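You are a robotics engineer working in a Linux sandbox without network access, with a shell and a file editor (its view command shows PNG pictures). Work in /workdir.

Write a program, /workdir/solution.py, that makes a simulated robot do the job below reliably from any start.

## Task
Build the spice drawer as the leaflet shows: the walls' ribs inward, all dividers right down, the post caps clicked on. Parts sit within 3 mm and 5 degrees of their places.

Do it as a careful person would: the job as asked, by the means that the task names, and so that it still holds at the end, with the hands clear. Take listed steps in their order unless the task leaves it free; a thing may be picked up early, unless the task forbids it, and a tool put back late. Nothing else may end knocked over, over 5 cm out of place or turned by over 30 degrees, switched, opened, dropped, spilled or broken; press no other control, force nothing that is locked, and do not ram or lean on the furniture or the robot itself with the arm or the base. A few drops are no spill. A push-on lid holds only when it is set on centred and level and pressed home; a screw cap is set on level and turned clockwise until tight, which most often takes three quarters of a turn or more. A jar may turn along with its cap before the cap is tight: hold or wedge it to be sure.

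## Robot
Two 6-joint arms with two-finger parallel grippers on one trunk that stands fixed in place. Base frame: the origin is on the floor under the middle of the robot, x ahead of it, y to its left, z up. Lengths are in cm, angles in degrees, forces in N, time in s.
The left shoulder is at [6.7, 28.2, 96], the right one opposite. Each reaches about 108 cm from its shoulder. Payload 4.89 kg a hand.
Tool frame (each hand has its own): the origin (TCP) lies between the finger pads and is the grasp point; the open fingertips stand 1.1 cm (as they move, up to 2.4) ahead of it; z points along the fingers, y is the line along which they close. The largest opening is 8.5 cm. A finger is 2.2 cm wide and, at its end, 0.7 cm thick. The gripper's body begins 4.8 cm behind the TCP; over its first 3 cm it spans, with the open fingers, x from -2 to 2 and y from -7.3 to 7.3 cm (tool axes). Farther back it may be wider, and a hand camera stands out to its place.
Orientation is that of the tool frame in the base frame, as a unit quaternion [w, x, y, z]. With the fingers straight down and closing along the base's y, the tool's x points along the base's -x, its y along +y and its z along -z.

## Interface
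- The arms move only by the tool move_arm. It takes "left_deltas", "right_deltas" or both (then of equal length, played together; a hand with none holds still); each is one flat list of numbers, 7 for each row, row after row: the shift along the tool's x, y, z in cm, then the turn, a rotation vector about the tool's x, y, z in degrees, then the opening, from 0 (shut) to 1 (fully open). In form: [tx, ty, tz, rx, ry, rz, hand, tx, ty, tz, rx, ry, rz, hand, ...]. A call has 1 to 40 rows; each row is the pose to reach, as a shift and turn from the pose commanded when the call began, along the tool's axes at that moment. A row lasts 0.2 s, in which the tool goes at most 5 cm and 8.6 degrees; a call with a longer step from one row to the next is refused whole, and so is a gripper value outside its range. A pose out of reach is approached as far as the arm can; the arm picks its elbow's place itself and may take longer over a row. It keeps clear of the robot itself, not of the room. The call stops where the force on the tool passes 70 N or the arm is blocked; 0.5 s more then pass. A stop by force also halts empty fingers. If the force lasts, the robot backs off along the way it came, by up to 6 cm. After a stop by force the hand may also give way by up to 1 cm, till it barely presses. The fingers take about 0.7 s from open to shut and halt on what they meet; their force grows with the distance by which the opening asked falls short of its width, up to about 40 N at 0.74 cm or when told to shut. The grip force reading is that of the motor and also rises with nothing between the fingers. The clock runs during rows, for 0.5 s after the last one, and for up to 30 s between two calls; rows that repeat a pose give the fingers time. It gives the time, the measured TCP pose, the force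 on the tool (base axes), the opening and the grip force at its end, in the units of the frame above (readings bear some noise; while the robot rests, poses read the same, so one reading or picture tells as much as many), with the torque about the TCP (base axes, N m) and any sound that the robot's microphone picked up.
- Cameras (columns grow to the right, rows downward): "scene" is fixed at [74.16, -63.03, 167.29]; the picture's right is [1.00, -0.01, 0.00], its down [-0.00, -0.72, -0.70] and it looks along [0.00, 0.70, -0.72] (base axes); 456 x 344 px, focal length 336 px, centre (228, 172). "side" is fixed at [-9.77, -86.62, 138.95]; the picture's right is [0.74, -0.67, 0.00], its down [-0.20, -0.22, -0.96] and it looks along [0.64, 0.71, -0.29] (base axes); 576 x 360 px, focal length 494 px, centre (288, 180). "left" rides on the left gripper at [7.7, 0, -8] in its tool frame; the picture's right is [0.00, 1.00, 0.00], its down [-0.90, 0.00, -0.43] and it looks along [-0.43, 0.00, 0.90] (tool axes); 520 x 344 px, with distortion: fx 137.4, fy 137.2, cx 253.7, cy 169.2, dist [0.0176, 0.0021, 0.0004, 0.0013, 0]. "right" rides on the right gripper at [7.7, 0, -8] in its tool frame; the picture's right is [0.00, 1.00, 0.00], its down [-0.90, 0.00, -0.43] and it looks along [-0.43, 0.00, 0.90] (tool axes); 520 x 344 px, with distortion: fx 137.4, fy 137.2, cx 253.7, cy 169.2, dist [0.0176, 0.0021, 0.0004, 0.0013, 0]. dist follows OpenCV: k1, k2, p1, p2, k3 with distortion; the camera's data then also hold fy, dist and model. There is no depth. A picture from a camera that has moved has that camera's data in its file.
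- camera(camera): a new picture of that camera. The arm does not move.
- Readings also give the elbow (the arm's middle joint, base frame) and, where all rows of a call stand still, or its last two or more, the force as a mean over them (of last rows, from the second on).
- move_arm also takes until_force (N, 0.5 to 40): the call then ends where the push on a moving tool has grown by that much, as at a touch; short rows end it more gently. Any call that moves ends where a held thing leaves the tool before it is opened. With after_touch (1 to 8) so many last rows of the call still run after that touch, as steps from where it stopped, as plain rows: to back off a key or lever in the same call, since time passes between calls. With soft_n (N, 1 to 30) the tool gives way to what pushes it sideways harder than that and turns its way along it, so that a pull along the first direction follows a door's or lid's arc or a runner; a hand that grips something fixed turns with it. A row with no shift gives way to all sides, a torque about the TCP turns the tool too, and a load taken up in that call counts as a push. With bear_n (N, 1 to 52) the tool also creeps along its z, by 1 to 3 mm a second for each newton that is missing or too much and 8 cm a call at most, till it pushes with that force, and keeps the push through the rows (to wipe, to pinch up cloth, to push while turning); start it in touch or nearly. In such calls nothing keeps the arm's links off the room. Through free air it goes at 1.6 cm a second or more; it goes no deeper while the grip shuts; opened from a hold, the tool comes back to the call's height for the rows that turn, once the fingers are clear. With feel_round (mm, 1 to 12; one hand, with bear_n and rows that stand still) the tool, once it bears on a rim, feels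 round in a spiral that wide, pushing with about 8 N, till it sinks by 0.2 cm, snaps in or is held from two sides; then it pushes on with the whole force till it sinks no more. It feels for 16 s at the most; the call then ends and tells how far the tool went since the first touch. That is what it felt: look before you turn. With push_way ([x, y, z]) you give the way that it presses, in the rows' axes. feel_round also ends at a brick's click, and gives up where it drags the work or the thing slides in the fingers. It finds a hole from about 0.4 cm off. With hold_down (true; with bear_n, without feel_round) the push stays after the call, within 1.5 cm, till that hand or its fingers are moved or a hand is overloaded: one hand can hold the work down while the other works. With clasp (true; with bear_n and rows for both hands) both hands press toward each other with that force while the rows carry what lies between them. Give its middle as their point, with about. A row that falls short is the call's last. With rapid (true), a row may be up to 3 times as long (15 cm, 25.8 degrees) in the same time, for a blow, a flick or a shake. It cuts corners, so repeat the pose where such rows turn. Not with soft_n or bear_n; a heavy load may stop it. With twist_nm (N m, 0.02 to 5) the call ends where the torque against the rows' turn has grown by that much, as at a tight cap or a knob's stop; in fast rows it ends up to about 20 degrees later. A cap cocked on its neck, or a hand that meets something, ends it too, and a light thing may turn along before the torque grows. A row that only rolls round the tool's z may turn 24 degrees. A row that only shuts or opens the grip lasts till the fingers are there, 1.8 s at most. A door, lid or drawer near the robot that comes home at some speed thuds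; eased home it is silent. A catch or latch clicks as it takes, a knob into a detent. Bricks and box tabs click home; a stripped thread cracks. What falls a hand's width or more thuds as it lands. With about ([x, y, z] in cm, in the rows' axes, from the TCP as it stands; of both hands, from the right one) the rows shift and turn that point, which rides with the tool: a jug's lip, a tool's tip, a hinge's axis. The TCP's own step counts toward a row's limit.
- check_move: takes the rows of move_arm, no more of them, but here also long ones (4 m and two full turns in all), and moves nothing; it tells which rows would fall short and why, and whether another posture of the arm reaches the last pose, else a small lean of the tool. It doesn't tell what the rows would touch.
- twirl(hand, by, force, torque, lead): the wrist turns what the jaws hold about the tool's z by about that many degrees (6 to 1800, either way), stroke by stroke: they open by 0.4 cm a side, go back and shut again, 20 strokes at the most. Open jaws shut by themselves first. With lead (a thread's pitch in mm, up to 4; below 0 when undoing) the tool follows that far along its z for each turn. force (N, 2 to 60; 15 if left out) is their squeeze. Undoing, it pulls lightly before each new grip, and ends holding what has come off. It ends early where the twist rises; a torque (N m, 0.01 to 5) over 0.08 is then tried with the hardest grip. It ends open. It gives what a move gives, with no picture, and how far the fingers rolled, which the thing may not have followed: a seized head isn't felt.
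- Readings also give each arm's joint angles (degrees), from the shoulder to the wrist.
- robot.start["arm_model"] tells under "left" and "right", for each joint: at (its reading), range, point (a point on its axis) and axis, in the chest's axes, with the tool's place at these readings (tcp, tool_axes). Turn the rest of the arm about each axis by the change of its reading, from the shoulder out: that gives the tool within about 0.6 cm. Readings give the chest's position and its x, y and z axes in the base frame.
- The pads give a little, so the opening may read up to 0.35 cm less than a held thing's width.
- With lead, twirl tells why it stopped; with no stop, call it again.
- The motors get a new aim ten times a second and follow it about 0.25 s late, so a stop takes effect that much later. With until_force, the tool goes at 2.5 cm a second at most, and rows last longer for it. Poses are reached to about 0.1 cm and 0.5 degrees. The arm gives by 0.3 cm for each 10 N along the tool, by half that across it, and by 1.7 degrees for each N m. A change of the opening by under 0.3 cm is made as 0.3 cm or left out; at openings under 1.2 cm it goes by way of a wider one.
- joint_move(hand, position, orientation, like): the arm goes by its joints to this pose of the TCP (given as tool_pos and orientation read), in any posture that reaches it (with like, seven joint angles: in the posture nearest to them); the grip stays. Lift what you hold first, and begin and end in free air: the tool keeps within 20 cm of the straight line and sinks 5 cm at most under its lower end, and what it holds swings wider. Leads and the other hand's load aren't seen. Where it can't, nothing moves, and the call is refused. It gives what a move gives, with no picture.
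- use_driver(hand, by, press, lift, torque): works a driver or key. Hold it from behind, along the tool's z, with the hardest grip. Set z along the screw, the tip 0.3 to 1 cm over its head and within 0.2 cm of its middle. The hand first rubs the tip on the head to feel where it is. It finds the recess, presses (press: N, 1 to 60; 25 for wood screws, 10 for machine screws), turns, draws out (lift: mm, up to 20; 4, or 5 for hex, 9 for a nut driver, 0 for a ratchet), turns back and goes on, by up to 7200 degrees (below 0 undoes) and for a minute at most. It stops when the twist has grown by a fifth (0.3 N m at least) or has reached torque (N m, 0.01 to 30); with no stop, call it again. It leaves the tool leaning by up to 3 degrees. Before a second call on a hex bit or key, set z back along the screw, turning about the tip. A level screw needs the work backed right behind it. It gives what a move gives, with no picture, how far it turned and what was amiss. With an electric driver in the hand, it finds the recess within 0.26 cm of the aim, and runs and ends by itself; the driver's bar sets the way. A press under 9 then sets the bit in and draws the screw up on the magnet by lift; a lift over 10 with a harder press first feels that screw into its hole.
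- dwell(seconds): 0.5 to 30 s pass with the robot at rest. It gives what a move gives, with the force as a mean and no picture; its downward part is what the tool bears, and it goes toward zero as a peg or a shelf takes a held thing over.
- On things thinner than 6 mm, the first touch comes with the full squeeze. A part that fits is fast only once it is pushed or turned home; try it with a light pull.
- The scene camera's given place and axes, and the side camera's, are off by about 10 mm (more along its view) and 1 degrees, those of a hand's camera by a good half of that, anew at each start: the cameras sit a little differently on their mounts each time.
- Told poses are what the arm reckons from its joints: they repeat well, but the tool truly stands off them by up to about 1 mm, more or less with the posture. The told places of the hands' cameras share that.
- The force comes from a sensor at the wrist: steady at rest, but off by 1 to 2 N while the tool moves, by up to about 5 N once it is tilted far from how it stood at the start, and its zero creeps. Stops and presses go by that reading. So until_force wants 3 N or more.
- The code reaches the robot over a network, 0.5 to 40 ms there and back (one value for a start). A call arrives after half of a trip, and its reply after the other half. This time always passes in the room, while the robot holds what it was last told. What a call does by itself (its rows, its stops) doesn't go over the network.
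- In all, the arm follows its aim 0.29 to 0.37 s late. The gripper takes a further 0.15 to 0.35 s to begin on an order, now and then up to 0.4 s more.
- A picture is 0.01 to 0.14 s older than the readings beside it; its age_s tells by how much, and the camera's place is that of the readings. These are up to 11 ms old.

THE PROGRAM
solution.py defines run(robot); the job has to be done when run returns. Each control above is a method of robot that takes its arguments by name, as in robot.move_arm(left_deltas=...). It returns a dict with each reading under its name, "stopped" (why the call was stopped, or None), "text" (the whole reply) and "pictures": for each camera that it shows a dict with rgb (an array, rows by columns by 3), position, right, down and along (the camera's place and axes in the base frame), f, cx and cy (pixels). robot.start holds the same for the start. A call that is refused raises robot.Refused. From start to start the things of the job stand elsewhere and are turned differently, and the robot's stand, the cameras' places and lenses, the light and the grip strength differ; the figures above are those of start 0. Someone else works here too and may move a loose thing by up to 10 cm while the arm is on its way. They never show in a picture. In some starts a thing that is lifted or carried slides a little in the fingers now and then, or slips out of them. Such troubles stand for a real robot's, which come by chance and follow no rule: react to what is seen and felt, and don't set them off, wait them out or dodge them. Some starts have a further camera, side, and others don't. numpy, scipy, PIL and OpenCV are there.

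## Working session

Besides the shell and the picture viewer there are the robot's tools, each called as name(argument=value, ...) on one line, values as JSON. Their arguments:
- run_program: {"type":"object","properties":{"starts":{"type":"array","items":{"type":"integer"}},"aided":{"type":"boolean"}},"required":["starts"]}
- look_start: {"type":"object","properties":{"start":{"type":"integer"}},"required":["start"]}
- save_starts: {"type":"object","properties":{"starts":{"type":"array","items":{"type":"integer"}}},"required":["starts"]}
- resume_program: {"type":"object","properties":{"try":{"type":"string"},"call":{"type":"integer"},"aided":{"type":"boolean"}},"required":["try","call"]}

Start 0 reads:
clock: 0.0
left_tool_pos: [46.83, 30.72, 123.77]
left_orientation: [0.0, 0.001, 1.0, 0.0]
left_wrist_force: [0.0, 0.0, 0.0]
left_ft_torque: [0.0, 0.0, 0.0]
left_finger_gap: 8.51
left_finger_force: 0.1
left_joint angles: [-3.0, -10.3, 0.0, 85.3, 74.9, 90.0, -3.1]
left_elbow: [-1.61, 40.91, 137.8]
right_tool_pos: [53.27, -17.47, 118.38]
right_orientation: [0.0, 0.001, 1.0, 0.0]
right_wrist_force: [0.0, 0.0, 0.0]
right_ft_torque: [0.0, 0.0, 0.0]
right_finger_gap: 8.51
right_finger_force: 0.1
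right_joint angles: [12.9, 3.5, 0.0, 80.3, 83.8, 90.0, 12.9]
right_elbow: [8.41, -40.71, 138.4]
chest position: [-0.02, 0.01, 96.02]
chest axes: [[1.0, -0.0004, 0.0], [0.0004, 1.0, 0.0], [0.0, 0.0, 1.0]]
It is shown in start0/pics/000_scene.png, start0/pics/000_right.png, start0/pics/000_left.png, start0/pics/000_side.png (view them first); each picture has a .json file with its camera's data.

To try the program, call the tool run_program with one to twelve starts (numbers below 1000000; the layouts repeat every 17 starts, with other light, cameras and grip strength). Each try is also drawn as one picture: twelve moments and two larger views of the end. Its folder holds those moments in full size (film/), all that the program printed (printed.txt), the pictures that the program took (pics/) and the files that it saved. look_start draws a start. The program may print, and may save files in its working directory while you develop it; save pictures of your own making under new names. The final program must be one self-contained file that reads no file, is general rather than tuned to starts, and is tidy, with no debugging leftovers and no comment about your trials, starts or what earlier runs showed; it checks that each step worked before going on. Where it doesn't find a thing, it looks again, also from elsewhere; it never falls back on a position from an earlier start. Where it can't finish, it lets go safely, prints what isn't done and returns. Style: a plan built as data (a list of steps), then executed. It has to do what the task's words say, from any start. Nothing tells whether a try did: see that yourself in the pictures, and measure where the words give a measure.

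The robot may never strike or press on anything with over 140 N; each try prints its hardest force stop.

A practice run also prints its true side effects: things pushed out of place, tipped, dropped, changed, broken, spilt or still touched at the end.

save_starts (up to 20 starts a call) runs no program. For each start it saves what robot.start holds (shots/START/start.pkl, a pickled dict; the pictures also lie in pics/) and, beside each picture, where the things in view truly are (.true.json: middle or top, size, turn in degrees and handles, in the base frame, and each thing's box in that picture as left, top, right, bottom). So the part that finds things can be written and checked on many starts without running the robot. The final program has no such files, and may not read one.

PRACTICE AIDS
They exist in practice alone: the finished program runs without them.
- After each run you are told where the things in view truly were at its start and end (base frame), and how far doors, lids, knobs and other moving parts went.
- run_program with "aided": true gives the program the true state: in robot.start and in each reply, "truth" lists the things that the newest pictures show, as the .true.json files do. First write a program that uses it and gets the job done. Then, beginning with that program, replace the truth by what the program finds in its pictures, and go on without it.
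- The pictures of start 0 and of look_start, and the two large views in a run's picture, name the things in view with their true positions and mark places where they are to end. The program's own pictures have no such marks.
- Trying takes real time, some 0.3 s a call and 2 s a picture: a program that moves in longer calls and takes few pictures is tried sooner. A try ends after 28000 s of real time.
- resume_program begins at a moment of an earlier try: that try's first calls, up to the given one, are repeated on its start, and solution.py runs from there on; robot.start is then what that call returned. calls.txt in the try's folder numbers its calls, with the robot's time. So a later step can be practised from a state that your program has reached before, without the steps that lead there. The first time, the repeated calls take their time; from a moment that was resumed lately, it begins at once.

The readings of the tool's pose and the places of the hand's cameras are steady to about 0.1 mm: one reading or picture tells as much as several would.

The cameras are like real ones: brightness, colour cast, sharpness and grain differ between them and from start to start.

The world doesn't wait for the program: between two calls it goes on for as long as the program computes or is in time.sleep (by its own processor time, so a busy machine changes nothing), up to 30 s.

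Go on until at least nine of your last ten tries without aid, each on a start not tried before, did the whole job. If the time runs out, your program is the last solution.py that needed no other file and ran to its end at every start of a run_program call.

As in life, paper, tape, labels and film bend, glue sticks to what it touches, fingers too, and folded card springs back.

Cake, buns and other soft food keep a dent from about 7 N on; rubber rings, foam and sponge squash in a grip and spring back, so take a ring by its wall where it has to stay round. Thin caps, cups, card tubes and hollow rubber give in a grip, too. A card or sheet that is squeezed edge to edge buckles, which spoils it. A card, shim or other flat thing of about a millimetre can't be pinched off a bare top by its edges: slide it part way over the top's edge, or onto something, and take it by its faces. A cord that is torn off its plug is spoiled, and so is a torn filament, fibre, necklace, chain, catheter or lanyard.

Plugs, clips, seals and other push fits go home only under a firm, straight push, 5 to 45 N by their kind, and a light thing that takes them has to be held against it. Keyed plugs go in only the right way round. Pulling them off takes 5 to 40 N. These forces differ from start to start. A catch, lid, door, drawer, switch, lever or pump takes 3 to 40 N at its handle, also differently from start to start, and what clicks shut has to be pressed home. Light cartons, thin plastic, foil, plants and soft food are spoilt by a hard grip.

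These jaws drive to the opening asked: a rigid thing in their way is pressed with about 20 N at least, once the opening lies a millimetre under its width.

```bash
cd /workdir; ls -laR . | head -60; nproc; free -g; python3 -V
```

```text
.:
total 16
drwxr-xr-x  4 agent agent 4096 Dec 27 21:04 .
drwxr-xr-x 22 root  root  4096 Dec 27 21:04 ..
drwxr-xr-x  2 agent agent 4096 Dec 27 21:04 pics
drwxr-xr-x  3 agent agent 4096 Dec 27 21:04 start0

./pics:
total 8
drwxr-xr-x 2 agent agent 4096 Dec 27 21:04 .
drwxr-xr-x 4 agent agent 4096 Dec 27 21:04 ..

./start0:
total 12
drwxr-xr-x 3 agent agent 4096 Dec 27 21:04 .
drwxr-xr-x 4 agent agent 4096 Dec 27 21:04 ..
drwxr-xr-x 2 agent agent 4096 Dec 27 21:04 pics

./start0/pics:
total 1116
drwxr-xr-x 2 agent agent   4096 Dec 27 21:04 .
drwxr-xr-x 3 agent agent   4096 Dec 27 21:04 ..
-rw-r--r-- 1 agent agent    268 Jan  1  1970 000_left.json
-rw-r--r-- 1 agent agent 263312 Jan  1  1970 000_left.png
-rw-r--r-- 1 agent agent    271 Jan  1  1970 000_right.json
-rw-r--r-- 1 agent agent 279886 Jan  1  1970 000_right.png
-rw-r--r-- 1 agent agent    194 Jan  1  1970 000_scene.json
-rw-r--r-- 1 agent agent 232619 Jan  1  1970 000_scene.png
-rw-r--r-- 1 agent agent    196 Jan  1  1970 000_side.json
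-rw-r--r-- 1 agent agent 333509 Jan  1  1970 000_side.png
2
               total        used        free      shared  buff/cache   available
Mem:               3           0           3           0           0           3
Swap:              0           0           0
Python 3.13.15
```

View /workdir/start0/pics/000_scene.png

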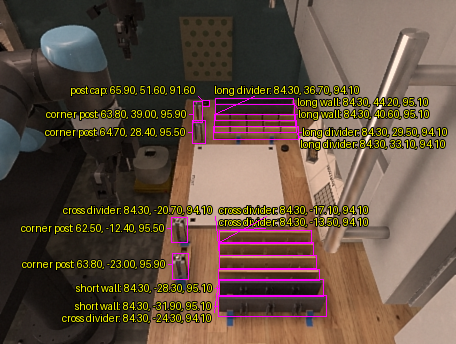

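View /workdir/start0/pics/000_right.png

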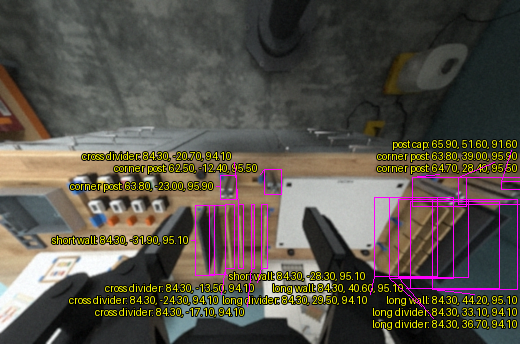

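View /workdir/start0/pics/000_left.png

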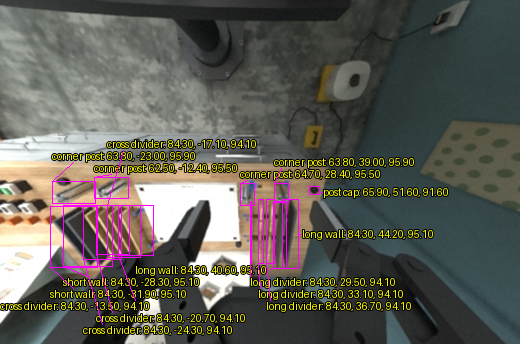

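View /workdir/start0/pics/000_side.png

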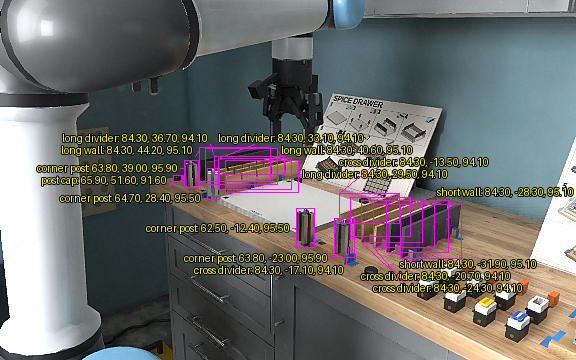

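save_starts(starts=[0,1,2,3,4,5,6,7,8,9,10,11,12,13,14,15,16])

```text
shots/0: start.pkl, pics/000_scene.true.json, pics/000_right.true.json, pics/000_left.true.json, pics/000_side.true.json
shots/1: start.pkl, pics/000_scene.true.json, pics/000_right.true.json, pics/000_left.true.json, pics/000_side.true.json
shots/2: start.pkl, pics/000_scene.true.json, pics/000_right.true.json, pics/000_left.true.json, pics/000_side.true.json
shots/3: start.pkl, pics/000_scene.true.json, pics/000_right.true.json, pics/000_left.true.json, pics/000_side.true.json
shots/4: start.pkl, pics/000_scene.true.json, pics/000_right.true.json, pics/000_left.true.json, pics/000_side.true.json
shots/5: start.pkl, pics/000_scene.true.json, pics/000_right.true.json, pics/000_left.true.json, pics/000_side.true.json
shots/6: start.pkl, pics/000_scene.true.json, pics/000_right.true.json, pics/000_left.true.json, pics/000_side.true.json
shots/7: start.pkl, pics/000_scene.true.json, pics/000_right.true.json, pics/000_left.true.json, pics/000_side.true.json
shots/8: start.pkl, pics/000_scene.true.json, pics/000_right.true.json, pics/000_left.true.json, pics/000_side.true.json
shots/9: start.pkl, pics/000_scene.true.json, pics/000_right.true.json, pics/000_left.true.json, pics/000_side.true.json
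shots/10: start.pkl, pics/000_scene.true.json, pics/000_right.true.json, pics/000_left.true.json, pics/000_side.true.json
shots/11: start.pkl, pics/000_scene.true.json, pics/000_right.true.json, pics/000_left.true.json, pics/000_side.true.json
shots/12: start.pkl, pics/000_scene.true.json, pics/000_right.true.json, pics/000_left.true.json, pics/000_side.true.json
shots/13: start.pkl, pics/000_scene.true.json, pics/000_right.true.json, pics/000_left.true.json, pics/000_side.true.json
shots/14: start.pkl, pics/000_scene.true.json, pics/000_right.true.json, pics/000_left.true.json, pics/000_side.true.json
shots/15: start.pkl, pics/000_scene.true.json, pics/000_right.true.json, pics/000_left.true.json, pics/000_side.true.json
shots/16: start.pkl, pics/000_scene.true.json, pics/000_right.true.json, pics/000_left.true.json, pics/000_side.true.json
```

```bash
cd /workdir; cat start0/pics/*.json; ls -R shots | head -40
```

```text
{"position": [39.09, 30.65, 131.8], "right": [0.0031, 1.0, 0.0003], "down": [0.9031, -0.003, 0.4294], "along": [0.4294, -0.001, -0.9031], "f": 137.4, "cx": 253.7, "cy": 169.2, "fy": 137.2, "dist": [0.0176, 0.0021, 0.0004, 0.0013, 0], "model": "radial", "age_s": 0.053}{"position": [45.53, -17.5, 126.38], "right": [0.002, 1.0, -0.0011], "down": [0.9032, -0.0013, 0.4291], "along": [0.4291, -0.0018, -0.9032], "f": 137.4, "cx": 253.7, "cy": 169.2, "fy": 137.2, "dist": [0.0176, 0.0021, 0.0004, 0.0013, 0], "model": "radial", "age_s": 0.054}{"position": [74.16, -63.03, 167.29], "right": [1.0, -0.0064, 0.0], "down": [-0.0046, -0.7164, -0.6977], "along": [0.0045, 0.6977, -0.7164], "f": 335.7, "cx": 228.0, "cy": 172.0, "age_s": 0.041}{"position": [-9.77, -86.62, 138.95], "right": [0.7399, -0.6727, 0.0], "down": [-0.1964, -0.216, -0.9565], "along": [0.6435, 0.7077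, -0.2919], "f": 494.5, "cx": 288.0, "cy": 180.0, "age_s": 0.031}shots:
0
1
10
11
12
13
14
15
16
2
3
4
5
6
7
8
9

shots/0:
pics
start.pkl

shots/0/pics:
000_left.json
000_left.png
000_left.true.json
000_right.json
000_right.png
000_right.true.json
000_scene.json
000_scene.png
000_scene.true.json
000_side.json
000_side.png
000_side.true.json

shots/1:
pics
start.pkl
```

```bash
cd /workdir; cat shots/0/pics/000_scene.true.json; echo; python3 -c "
import pickle
d=pickle.load(open('shots/0/start.pkl','rb'))
for k,v in d.items():
    if k=='pictures':
        for c,p in v.items(): print(c,{a:(b if a!='rgb' else b.shape) for a,b in p.items()})
    else: print(k,repr(v))
"; pip list 2>/dev/null
```

```text
{"time_s": 0.0, "things": [{"name": "corner post", "centre": [64.7, 28.4, 95.5], "size": [2.8, 2.8, 9.1], "yaw": -40.0, "tilt": 0, "foot_top_z": [91.0, 100.1], "box": [192, 120, 205, 143]}, {"name": "corner post", "centre": [62.5, -12.4, 95.5], "size": [2.8, 2.8, 9.1], "yaw": -6.0, "tilt": 0, "foot_top_z": [91.0, 100.1], "box": [171, 217, 187, 242]}, {"name": "corner post", "centre": [63.8, 39.0, 95.9], "size": [2.8, 2.8, 9.1], "yaw": -90.0, "tilt": 0, "foot_top_z": [91.4, 100.5], "box": [193, 101, 202, 122]}, {"name": "corner post", "centre": [63.8, -23.0, 95.9], "size": [2.8, 2.8, 9.1], "yaw": -90.0, "tilt": 0, "foot_top_z": [91.4, 100.5], "box": [172, 253, 188, 279]}, {"name": "long wall", "centre": [84.3, 40.6, 95.1], "size": [28.6, 1.5, 7.0], "yaw": 0.0, "tilt": 0, "foot_top_z": [91.6, 98.6], "box": [215, 104, 294, 120]}, {"name": "short wall", "centre": [84.3, -28.3, 95.1], "size": [22.6, 1.5, 7.0], "yaw": 180.0, "tilt": 0, "foot_top_z": [91.6, 98.6], "box": [219, 279, 323, 296]}, {"name": "long wall", "centre": [84.3, 44.2, 95.1], "size": [28.6, 1.5, 7.0], "yaw": 0.0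, "tilt": 0, "foot_top_z": [91.6, 98.6], "box": [215, 98, 293, 104]}, {"name": "short wall", "centre": [84.3, -31.9, 95.1], "size": [22.6, 1.5, 7.0], "yaw": 180.0, "tilt": 0, "foot_top_z": [91.6, 98.6], "box": [218, 295, 326, 316]}, {"name": "long divider", "centre": [84.3, 29.5, 94.1], "size": [29.0, 0.6, 5.0], "yaw": 0.0, "tilt": 0, "foot_top_z": [91.6, 96.6], "box": [213, 126, 298, 139]}, {"name": "long divider", "centre": [84.3, 33.1, 94.1], "size": [29.0, 0.6, 5.0], "yaw": 0.0, "tilt": 0, "foot_top_z": [91.6, 96.6], "box": [214, 120, 296, 132]}, {"name": "long divider", "centre": [84.3, 36.7, 94.1], "size": [29.0, 0.6, 5.0], "yaw": 0.0, "tilt": 0, "foot_top_z": [91.6, 96.6], "box": [214, 114, 295, 126]}, {"name": "cross divider", "centre": [84.3, -13.5, 94.1], "size": [23.0, 0.6, 5.0], "yaw": 0.0, "tilt": 0, "foot_top_z": [91.6, 96.6], "box": [219, 230, 311, 243]}, {"name": "cross divider", "centre": [84.3, -17.1, 94.1], "size": [23.0, 0.6, 5.0], "yaw": 0.0, "tilt": 0, "foot_top_z": [91.6, 96.6], "box": [219, 242, 313, 255]}, {"name": "cross divider", "centre": [84.3, -20.7, 94.1], "size": [23.0, 0.6, 5.0], "yaw": 0.0, "tilt": 0, "foot_top_z": [91.6, 96.6], "box": [219, 255, 316, 268]}, {"name": "cross divider", "centre": [84.3, -24.3, 94.1], "size": [23.0, 0.6, 5.0], "yaw": 0.0, "tilt": 0, "foot_top_z": [91.6, 96.6], "box": [218, 269, 319, 280]}, {"name": "post cap", "centre": [65.9, 51.6, 91.6], "size": [2.8, 2.8, 1.3], "yaw": 171.0, "tilt": 0, "foot_top_z": [91.0, 92.3], "box": [202, 100, 209, 106]}]}
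stopped None
text 'clock: 0.0\nleft_tool_pos: [46.83, 30.72, 123.77]\nleft_orientation: [0.0, 0.001, 1.0, 0.0]\nleft_wrist_force: [0.0, 0.0, 0.0]\nleft_ft_torque: [0.0, 0.0, 0.0]\nleft_finger_gap: 8.51\nleft_finger_force: 0.1\nleft_joint angles: [-3.0, -10.3, 0.0, 85.3, 74.9, 90.0, -3.1]\nleft_elbow: [-1.61, 40.91, 137.8]\nright_tool_pos: [53.27, -17.47, 118.38]\nright_orientation: [0.0, 0.001, 1.0, 0.0]\nright_wrist_force: [0.0, 0.0, 0.0]\nright_ft_torque: [0.0, 0.0, 0.0]\nright_finger_gap: 8.51\nright_finger_force: 0.1\nright_joint angles: [12.9, 3.5, 0.0, 80.3, 83.8, 90.0, 12.9]\nright_elbow: [8.41, -40.71, 138.4]\nchest position: [-0.02, 0.01, 96.02]\nchest axes: [[1.0, -0.0004, 0.0], [0.0004, 1.0, 0.0], [0.0, 0.0, 1.0]]'
clock 0.0
left_tool_pos [46.83, 30.72, 123.77]
left_orientation [0.0, 0.001, 1.0, 0.0]
left_wrist_force [0.0, 0.0, 0.0]
left_ft_torque [0.0, 0.0, 0.0]
left_finger_gap 8.51
left_finger_force 0.1
left_joint angles [-3.0, -10.3, 0.0, 85.3, 74.9, 90.0, -3.1]
left_elbow [-1.61, 40.91, 137.8]
right_tool_pos [53.27, -17.47, 118.38]
right_orientation [0.0, 0.001, 1.0, 0.0]
right_wrist_force [0.0, 0.0, 0.0]
right_ft_torque [0.0, 0.0, 0.0]
right_finger_gap 8.51
right_finger_force 0.1
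right_joint angles [12.9, 3.5, 0.0, 80.3, 83.8, 90.0, 12.9]
right_elbow [8.41, -40.71, 138.4]
chest position [-0.02, 0.01, 96.02]
chest axes [[1.0, -0.0004, 0.0], [0.0004, 1.0, 0.0], [0.0, 0.0, 1.0]]
scene {'position': array([ 74.16, -63.03, 167.29]), 'right': array([ 1.    , -0.0064,  0.    ]), 'down': array([-0.0046, -0.7164, -0.6977]), 'along': array([ 0.0045,  0.6977, -0.7164]), 'f': 335.7, 'cx': 228.0, 'cy': 172.0, 'age_s': 0.041, 'rgb': (344, 456, 3)}
right {'position': array([ 45.53, -17.5 , 126.38]), 'right': array([ 0.002 ,  1.    , -0.0011]), 'down': array([ 0.9032, -0.0013,  0.4291]), 'along': array([ 0.4291, -0.0018, -0.9032]), 'f': 137.4, 'cx': 253.7, 'cy': 169.2, 'fy': 137.2, 'dist': array([0.0176, 0.0021, 0.0004, 0.0013, 0.    ]), 'model': 'radial', 'age_s': 0.054, 'rgb': (344, 520, 3)}
left {'position': array([ 39.09,  30.65, 131.8 ]), 'right': array([3.1e-03, 1.0e+00, 3.0e-04]), 'down': array([ 0.9031, -0.003 ,  0.4294]), 'along': array([ 0.4294, -0.001 , -0.9031]), 'f': 137.4, 'cx': 253.7, 'cy': 169.2, 'fy': 137.2, 'dist': array([0.0176, 0.0021, 0.0004, 0.0013, 0.    ]), 'model': 'radial', 'age_s': 0.053, 'rgb': (344, 520, 3)}
side {'position': array([ -9.77, -86.62, 138.95]), 'right': array([ 0.7399, -0.6727,  0.    ]), 'down': array([-0.1964, -0.216 , -0.9565]), 'along': array([ 0.6435,  0.7077, -0.2919]), 'f': 494.5, 'cx': 288.0, 'cy': 180.0, 'age_s': 0.031, 'rgb': (360, 576, 3)}
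arm_model {'left': {'at': [-2.98, -10.35, 0.0, 85.27, 74.89, 90.03, -3.08], 'range': [[-170.0, 170.0], [-95.0, 112.0], [0.0, 0.0], [2.0, 164.0], [-66.0, 273.0], [-170.0, 170.0], [-175.0, 175.0]], 'point': [[6.0, 42.0, 0.0], [6.72, 28.22, 0.0], [6.72, 28.22, 0.0], [-1.59, 40.9, 41.81], [36.21, 42.87, 52.01], [36.87, 30.19, 52.01], [46.85, 30.72, 42.0]], 'axis': [[0.0, 0.0, -1.0], [-0.052, 0.9986, 0.0], [0.0, 0.0, 0.0], [-0.052, 0.9986, 0.0], [0.052, -0.9986, 0.0], [0.9986, 0.052, -0.0006], [0.0006, -0.0005, 1.0]], 'slides': [False, False, False, False, False, False, False], 'tcp': [46.84, 30.72, 27.8], 'tool_axes': [[-1.0, 0.0017, 0.0006], [0.0017, 1.0, 0.0005], [-0.0006, 0.0005, -1.0]]}, 'right': {'at': [12.89, 3.53, 0.0, 80.33, 83.81, 90.04, 12.92], 'range': [[-170.0, 170.0], [-95.0, 112.0], [0.0, 0.0], [2.0, 164.0], [-66.0, 273.0], [-170.0, 170.0], [-175.0, 175.0]], 'point': [[6.0, -42.0, 0.0], [2.92, -28.55, 0.0], [2.92, -28.55, 0.0], [8.39, -40.73, 42.42], [46.39, -32.04, 46.62], [43.55, -19.66, 46.62], [53.3, -17.44, 36.61]], 'axis': [[0.0, 0.0, 1.0], [-0.2231, 0.9748, 0.0], [0.0, 0.0, 0.0], [-0.2231, 0.9748, 0.0], [0.2231, -0.9748, 0.0], [-0.9748, -0.2231, 0.0007], [-0.0006, -0.0008, -1.0]], 'slides': [False, False, False, False, False, False, False], 'tcp': [53.29, -17.45, 22.4], 'tool_axes': [[-1.0, 0.0006, 0.0006], [0.0006, 1.0, -0.0008], [-0.0006, -0.0008, -1.0]]}}
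```

```bash
cd /workdir; mkdir -p v; cat > up.py <<'E'
import sys
from PIL import Image
# up.py src dst scale [l t r b]
im=Image.open(sys.argv[1]).convert('RGB'); s=float(sys.argv[3])
if len(sys.argv)>4: im=im.crop(tuple(map(int,sys.argv[4:8])))
im.resize((int(im.width*s),int(im.height*s)),Image.BICUBIC).save(sys.argv[2])
E
python3 up.py shots/0/pics/000_scene.png v/a.png 4 130 80 400 344; python3 up.py shots/0/pics/000_side.png v/b.png 4 160 80 480 280
```

```text
(no output)
```

View /workdir/v/a.png

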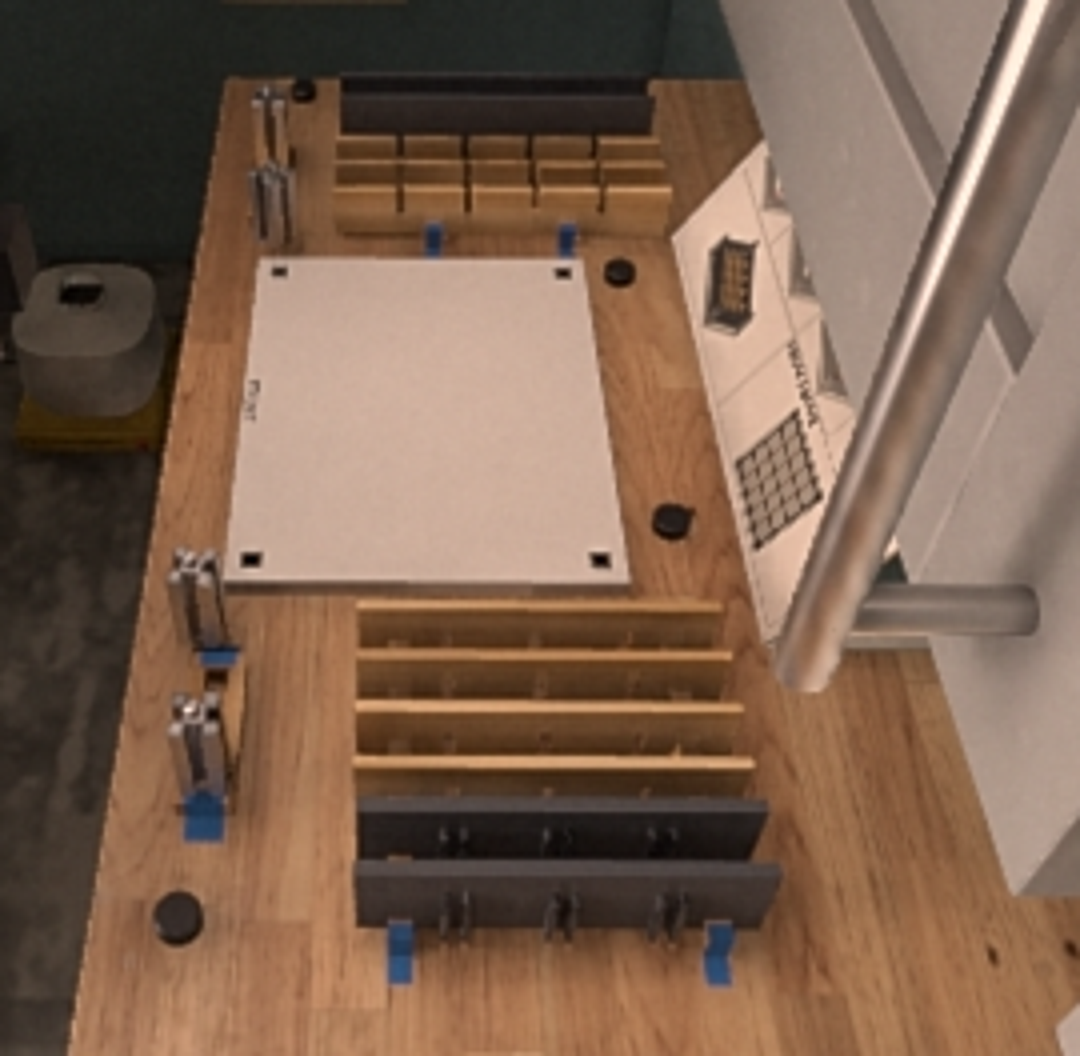

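View /workdir/v/b.png

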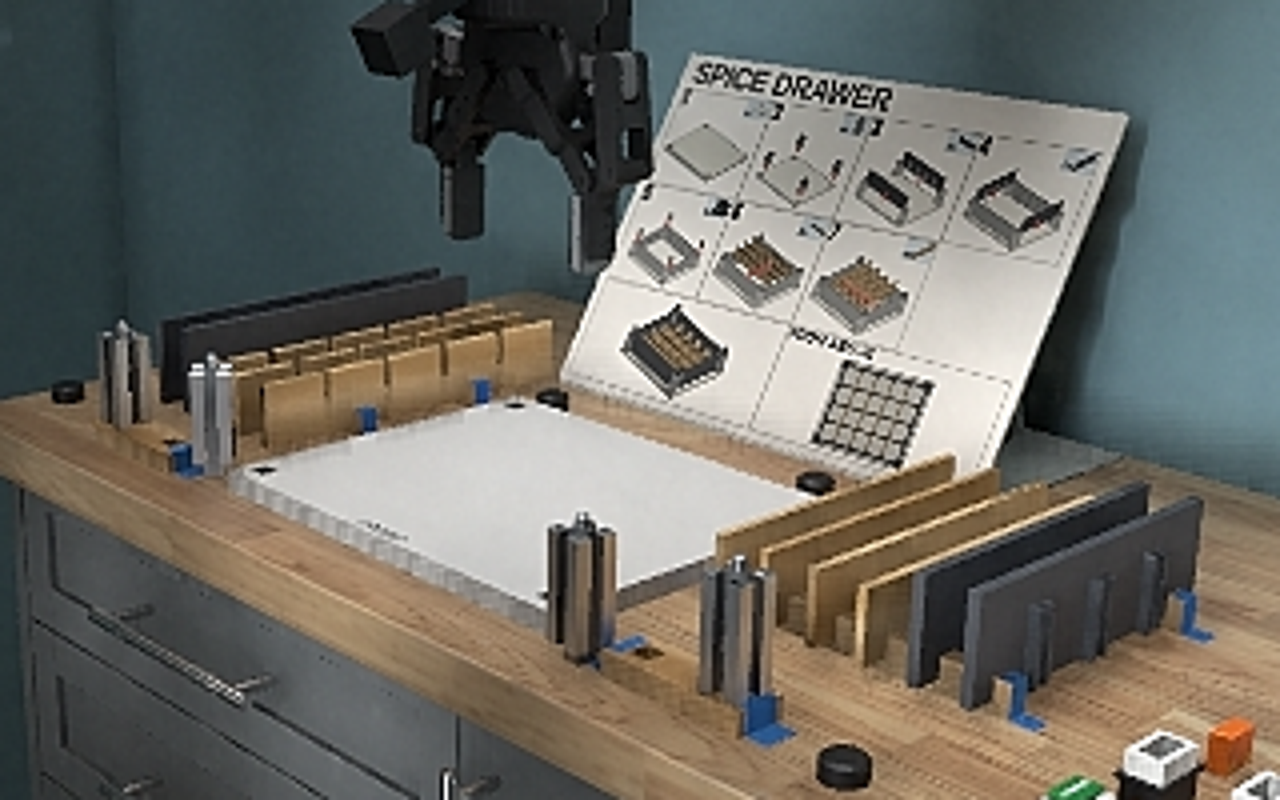

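```bash
cd /workdir; python3 -c "
import json,glob,pickle
for s in range(17):
    seen={}
    for f in glob.glob(f'shots/{s}/pics/*.true.json'):
        for t in json.load(open(f))['things']:
            seen[(t['name'],tuple(t['centre']))]=t
    d=pickle.load(open(f'shots/{s}/start.pkl','rb'))
    print('start',s,d['left_tool_pos'],d['right_tool_pos'],d['chest position'],list(d['pictures']))
    for n in sorted(set(k[0] for k in seen)):
        print('  ',n,[ (*t['centre'],t['yaw'],t['tilt']) for k,t in sorted(seen.items()) if k[0]==n], {tuple(t['size']) for k,t in seen.items() if k[0]==n})
" | head -70
python3 -c "
from PIL import Image
W=Image.new('RGB',(456*4,344*3))
for s in range(12):
    W.paste(Image.open(f'shots/{s}/pics/000_scene.png'),((s%4)*456,(s//4)*344))
W.save('v/a.png')"
```

```text
start 0 [46.83, 30.72, 123.77] [53.27, -17.47, 118.38] [-0.02, 0.01, 96.02] ['scene', 'right', 'left', 'side']
   corner post [(62.5, -12.4, 95.5, -6.0, 0), (63.8, -23.0, 95.9, -90.0, 0), (63.8, 39.0, 95.9, -90.0, 0), (64.7, 28.4, 95.5, -40.0, 0)] {(2.8, 2.8, 9.1)}
   cross divider [(84.3, -24.3, 94.1, 0.0, 0), (84.3, -20.7, 94.1, 0.0, 0), (84.3, -17.1, 94.1, 0.0, 0), (84.3, -13.5, 94.1, 0.0, 0)] {(23.0, 0.6, 5.0)}
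   long divider [(84.3, 29.5, 94.1, 0.0, 0), (84.3, 33.1, 94.1, 0.0, 0), (84.3, 36.7, 94.1, 0.0, 0)] {(29.0, 0.6, 5.0)}
   long wall [(84.3, 40.6, 95.1, 0.0, 0), (84.3, 44.2, 95.1, 0.0, 0)] {(28.6, 1.5, 7.0)}
   post cap [(65.9, 51.6, 91.6, 171.0, 0)] {(2.8, 2.8, 1.3)}
   short wall [(84.3, -31.9, 95.1, 180.0, 0), (84.3, -28.3, 95.1, 180.0, 0)] {(22.6, 1.5, 7.0)}
start 1 [51.55, 21.88, 122.03] [42.78, -20.43, 124.65] [-0.0, -0.01, 95.99] ['scene', 'right', 'left', 'side']
   corner post [(67.1, 11.4, 93.3, -138.0, 74), (68.0, -45.3, 92.4, 0.0, 90), (69.8, 31.4, 95.5, -74.0, 0), (73.1, -27.9, 92.7, -71.0, 85)] {(2.8, 2.8, 9.1)}
   cross divider [(89.3, -39.3, 94.1, 0.0, 0), (89.3, -35.7, 94.1, 0.0, 0), (89.3, -32.1, 94.1, 0.0, 0), (89.3, -28.5, 94.1, 0.0, 0)] {(23.0, 0.6, 5.0)}
   long divider [(89.3, 14.5, 94.1, 0.0, 0), (89.3, 18.1, 94.1, 0.0, 0), (89.3, 21.7, 94.1, 0.0, 0)] {(29.0, 0.6, 5.0)}
   long wall [(89.3, 25.6, 95.1, 0.0, 0), (89.3, 29.2, 95.1, 0.0, 0)] {(28.6, 1.5, 7.0)}
   post cap [(78.8, 38.2, 91.6, 70.0, 0)] {(2.8, 2.8, 1.3)}
   short wall [(89.3, -46.9, 95.1, 180.0, 0), (89.3, -43.3, 95.1, 180.0, 0)] {(22.6, 1.5, 7.0)}
start 2 [54.05, 33.0, 118.37] [45.26, -14.14, 122.03] [-0.02, -0.02, 96.0] ['scene', 'right', 'left', 'side']
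   corner post [(59.8, 26.7, 95.5, -25.0, 0), (63.8, 34.0, 95.9, -90.0, 0), (68.5, -31.5, 95.5, -137.0, 0), (69.1, -23.5, 95.5, 177.0, 0)] {(2.8, 2.8, 9.1)}
   cross divider [(84.3, -29.3, 94.1, 0.0, 0), (84.3, -25.7, 94.1, 0.0, 0), (84.3, -22.1, 94.1, 0.0, 0), (84.3, -18.5, 94.1, 0.0, 0)] {(23.0, 0.6, 5.0)}
   long divider [(84.3, 24.5, 94.1, 0.0, 0), (84.3, 28.1, 94.1, 0.0, 0), (84.3, 31.7, 94.1, 0.0, 0)] {(29.0, 0.6, 5.0)}
   long wall [(84.3, 35.6, 95.1, 0.0, 0), (84.3, 39.2, 95.1, 0.0, 0)] {(28.6, 1.5, 7.0)}
   post cap [(71.2, 46.9, 91.6, -40.0, 0)] {(2.8, 2.8, 1.3)}
   short wall [(84.3, -36.9, 95.1, 180.0, 0), (84.3, -33.3, 95.1, 180.0, 0)] {(22.6, 1.5, 7.0)}
start 3 [52.45, 19.74, 115.78] [45.88, -11.9, 122.79] [0.0, -0.01, 95.99] ['scene', 'right', 'left', 'side']
   corner post [(68.9, 22.3, 93.3, -162.0, 75), (70.6, -22.4, 92.8, -87.0, 83), (71.0, -27.5, 92.9, 0.0, 80), (72.0, 43.6, 95.5, 172.0, 0)] {(2.8, 2.8, 9.1)}
   cross divider [(84.3, -25.6, 94.1, 0.0, 6), (84.3, -18.5, 94.1, 0.0, 0), (84.5, -29.3, 94.1, 0.0, 0), (86.7, -22.1, 94.1, 0.0, 0)] {(23.0, 0.6, 5.0)}
   long divider [(84.3, 24.5, 94.1, 0.0, 0), (84.3, 28.1, 94.1, 0.0, 0), (84.3, 31.7, 94.1, 0.0, 0)] {(29.0, 0.6, 5.0)}
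   long wall [(84.3, 35.6, 95.1, 0.0, 0), (84.3, 39.2, 95.1, 0.0, 0)] {(28.6, 1.5, 7.0)}
   post cap [(66.1, 39.8, 91.6, -174.0, 0)] {(2.8, 2.8, 1.3)}
   short wall [(84.3, -36.9, 95.1, 180.0, 0), (84.3, -33.3, 95.1, 180.0, 0)] {(22.6, 1.5, 7.0)}
start 4 [50.33, 24.58, 117.65] [52.14, -20.62, 121.32] [0.0, -0.0, 96.01] ['scene', 'right', 'left', 'side']
   corner post [(63.8, 27.5, 95.9, -90.0, 0), (63.8, 34.0, 95.9, -90.0, 0), (64.4, -32.1, 95.5, 34.0, 0), (70.5, -21.4, 92.9, -90.0, 81)] {(2.8, 2.8, 9.1)}
   cross divider [(84.3, -29.3, 94.1, 0.0, 0), (84.3, -25.7, 94.1, 0.0, 0), (84.3, -18.5, 94.1, 0.0, 0), (85.9, -22.2, 94.1, 0.0, 0)] {(23.0, 0.6, 5.0)}
   long divider [(84.3, 24.5, 94.1, 0.0, 0), (84.3, 28.1, 94.1, 0.0, 0), (84.3, 31.7, 94.1, 0.0, 0)] {(29.0, 0.6, 5.0)}
   long wall [(84.3, 35.6, 95.1, 0.0, 0), (84.3, 39.2, 95.1, 0.0, 0)] {(28.6, 1.5, 7.0)}
   post cap [(62.7, 39.2, 91.6, -8.0, 0)] {(2.8, 2.8, 1.3)}
   short wall [(84.3, -36.9, 95.1, 180.0, 0), (84.3, -33.3, 95.1, 180.0, 0)] {(22.6, 1.5, 7.0)}
start 5 [42.17, 21.69, 125.4] [45.51, -13.19, 121.75] [-0.01, -0.02, 96.01] ['scene', 'right', 'left', 'side']
   corner post [(59.9, 28.0, 95.5, 149.0, 0), (63.8, -21.5, 95.9, -90.0, 0), (63.8, 34.0, 95.9, -90.0, 0), (69.6, -26.1, 95.5, -173.0, 0)] {(2.8, 2.8, 9.1)}
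   cross divider [(84.3, -29.3, 94.1, 0.0, 0), (84.3, -25.7, 94.1, 0.0, 0), (84.3, -22.1, 94.1, 0.0, 0), (84.3, -18.5, 94.1, 0.0, 0)] {(23.0, 0.6, 5.0)}
   long divider [(84.3, 24.5, 94.1, 0.0, 0), (84.3, 28.1, 94.1, 0.0, 0), (84.3, 31.7, 94.1, 0.0, 0)] {(29.0, 0.6, 5.0)}
   long wall [(84.3, 35.6, 95.1, 0.0, 0), (84.3, 39.2, 95.1, 0.0, 0)] {(28.6, 1.5, 7.0)}
   post cap [(76.8, 44.5, 91.6, 91.0, 0)] {(2.8, 2.8, 1.3)}
   short wall [(84.3, -36.9, 95.1, 180.0, 0), (84.3, -33.3, 95.1, 180.0, 0)] {(22.6, 1.5, 7.0)}
start 6 [37.23, 10.98, 125.34] [48.58, -27.88, 122.5] [0.01, 0.0, 95.99] ['scene', 'right', 'left', 'side']
   corner post [(62.1, 13.0, 95.5, -145.0, 0), (63.8, -38.0, 95.9, -90.0, 0), (63.8, 24.0, 95.9, -90.0, 0), (69.1, -36.2, 95.5, 170.0, 0)] {(2.8, 2.8, 9.1)}
   cross divider [(84.3, -39.3, 94.1, 0.0, 0), (84.3, -35.7, 94.1, 0.0, 0), (84.3, -32.1, 94.1, 0.0, 0), (84.3, -28.5, 94.1, 0.0, 0)] {(23.0, 0.6, 5.0)}
   long divider [(84.3, 14.5, 94.1, 0.0, 0), (84.3, 18.1, 94.1, 0.0, 0), (84.3, 21.7, 94.1, 0.0, 0)] {(29.0, 0.6, 5.0)}
   long wall [(84.3, 25.6, 95.1, 0.0, 0), (84.3, 29.2, 95.1, 0.0, 0)] {(28.6, 1.5, 7.0)}
   post cap [(64.4, 30.1, 91.6, -91.0, 0)] {(2.8, 2.8, 1.3)}
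   short wall [(84.3, -46.9, 95.1, 180.0, 0), (84.3, -43.3, 95.1, 180.0, 0)] {(22.6, 1.5, 7.0)}
start 7 [48.42, 28.21, 115.27] [41.62, -57.61, 116.13] [-0.0, -0.0, 96.0] ['scene', 'right', 'left', 'side']
   corner post [(65.6, 24.5, 92.4, -157.0, 90), (68.8, 39.0, 95.9, -90.0, 0), (72.8, -26.9, 95.5, 123.0, 0), (73.7, -16.4, 95.5, 25.0, 0)] {(2.8, 2.8, 9.1)}
   cross divider [(89.3, -24.3, 94.1, 0.0, 0), (89.3, -20.7, 94.1, 0.0, 0), (89.3, -17.1, 94.1, 0.0, 0), (89.3, -13.5, 94.1, 0.0, 0)] {(23.0, 0.6, 5.0)}
   long divider [(89.3, 29.5, 94.1, 0.0, 0), (89.3, 33.1, 94.1, 0.0, 0), (89.3, 36.7, 94.1, 0.0, 0)] {(29.0, 0.6, 5.0)}
   long wall [(89.3, 40.6, 95.1, 0.0, 0), (89.3, 44.2, 95.1, 0.0, 0)] {(28.6, 1.5, 7.0)}
   post cap [(74.3, 48.7, 91.6, 48.0, 0)] {(2.8, 2.8, 1.3)}
   short wall [(89.3, -31.9, 95.1, 180.0, 0), (89.3, -28.3, 95.1, 180.0, 0)] {(22.6, 1.5, 7.0)}
start 8 [50.93, 23.46, 120.68] [43.57, -18.76, 125.22] [0.0, 0.01, 96.01] ['scene', 'right', 'left', 'side']
   corner post [(68.8, -28.0, 95.9, -90.0, 0), (68.8, 34.0, 95.9, -90.0, 0), (73.1, -22.2, 95.5, -112.0, 0), (73.7, 28.8, 95.4, -122.0, 26)] {(2.8, 2.8, 9.1)}
   cross divider [(89.3, -29.3, 94.1, 0.0, 0), (89.3, -25.7, 94.1, 0.0, 0), (89.3, -22.1, 94.1, 0.0, 0), (89.3, -18.5, 94.1, 0.0, 0)] {(23.0, 0.6, 5.0)}
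   long divider [(89.3, 24.5, 94.1, 0.0, 0), (89.3, 31.7, 94.1, 0.0, 0), (89.4, 28.1, 94.1, 0.0, 0)] {(29.0, 0.6, 5.0)}
   long wall [(89.3, 35.6, 95.1, 0.0, 0), (89.3, 39.2, 95.1, 0.0, 0)] {(28.6, 1.5, 7.0)}
   post cap [(76.1, 44.6, 91.6, -168.0, 0)] {(2.8, 2.8, 1.3)}
   short wall [(89.3, -36.9, 95.1, 180.0, 0), (89.3, -33.3, 95.1, 180.0, 0)] {(22.6, 1.5, 7.0)}
start 9 [50.64, 23.97, 115.53] [51.65, -21.82, 118.62] [0.01, -0.0, 96.0] ['scene', 'right', 'left', 'side']
   corner post [(63.8, -28.0, 95.9, -90.0, 0), (63.8, 34.0, 95.9, -90.0, 0), (69.7, -23.8, 95.5, -176.0, 0), (70.7, 26.1, 92.4, 2.0, 90)] {(2.8, 2.8, 9.1)}
   cross divider [(84.3, -29.3, 94.1, 0.0, 0), (84.3, -25.7, 94.1, 0.0, 0), (84.3, -22.1, 94.1, 0.0, 0), (84.3, -18.5, 94.1, 0.0, 0)] {(23.0, 0.6, 5.0)}
   long divider [(84.3, 31.7, 94.1, 0.0, 0), (84.4, 28.0, 94.1, 0.0, 0), (84.5, 24.5, 94.1, 1.0, 0)] {(29.0, 0.6, 5.0)}
   long wall [(84.3, 35.6, 95.1, 0.0, 0), (84.3, 39.2, 95.1, 0.0, 0)] {(28.6, 1.5, 7.0)}
   post cap [(58.9, 38.0, 91.6, -108.0, 0)] {(2.8, 2.8, 1.3)}
   short wall [(84.3, -36.9, 95.1, 180.0, 0), (84.3, -33.3, 95.1, 180.0, 0)] {(22.6, 1.5, 7.0)}Exception ignored on flushing sys.stdout:
BrokenPipeError: [Errno 32] Broken pipe
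```

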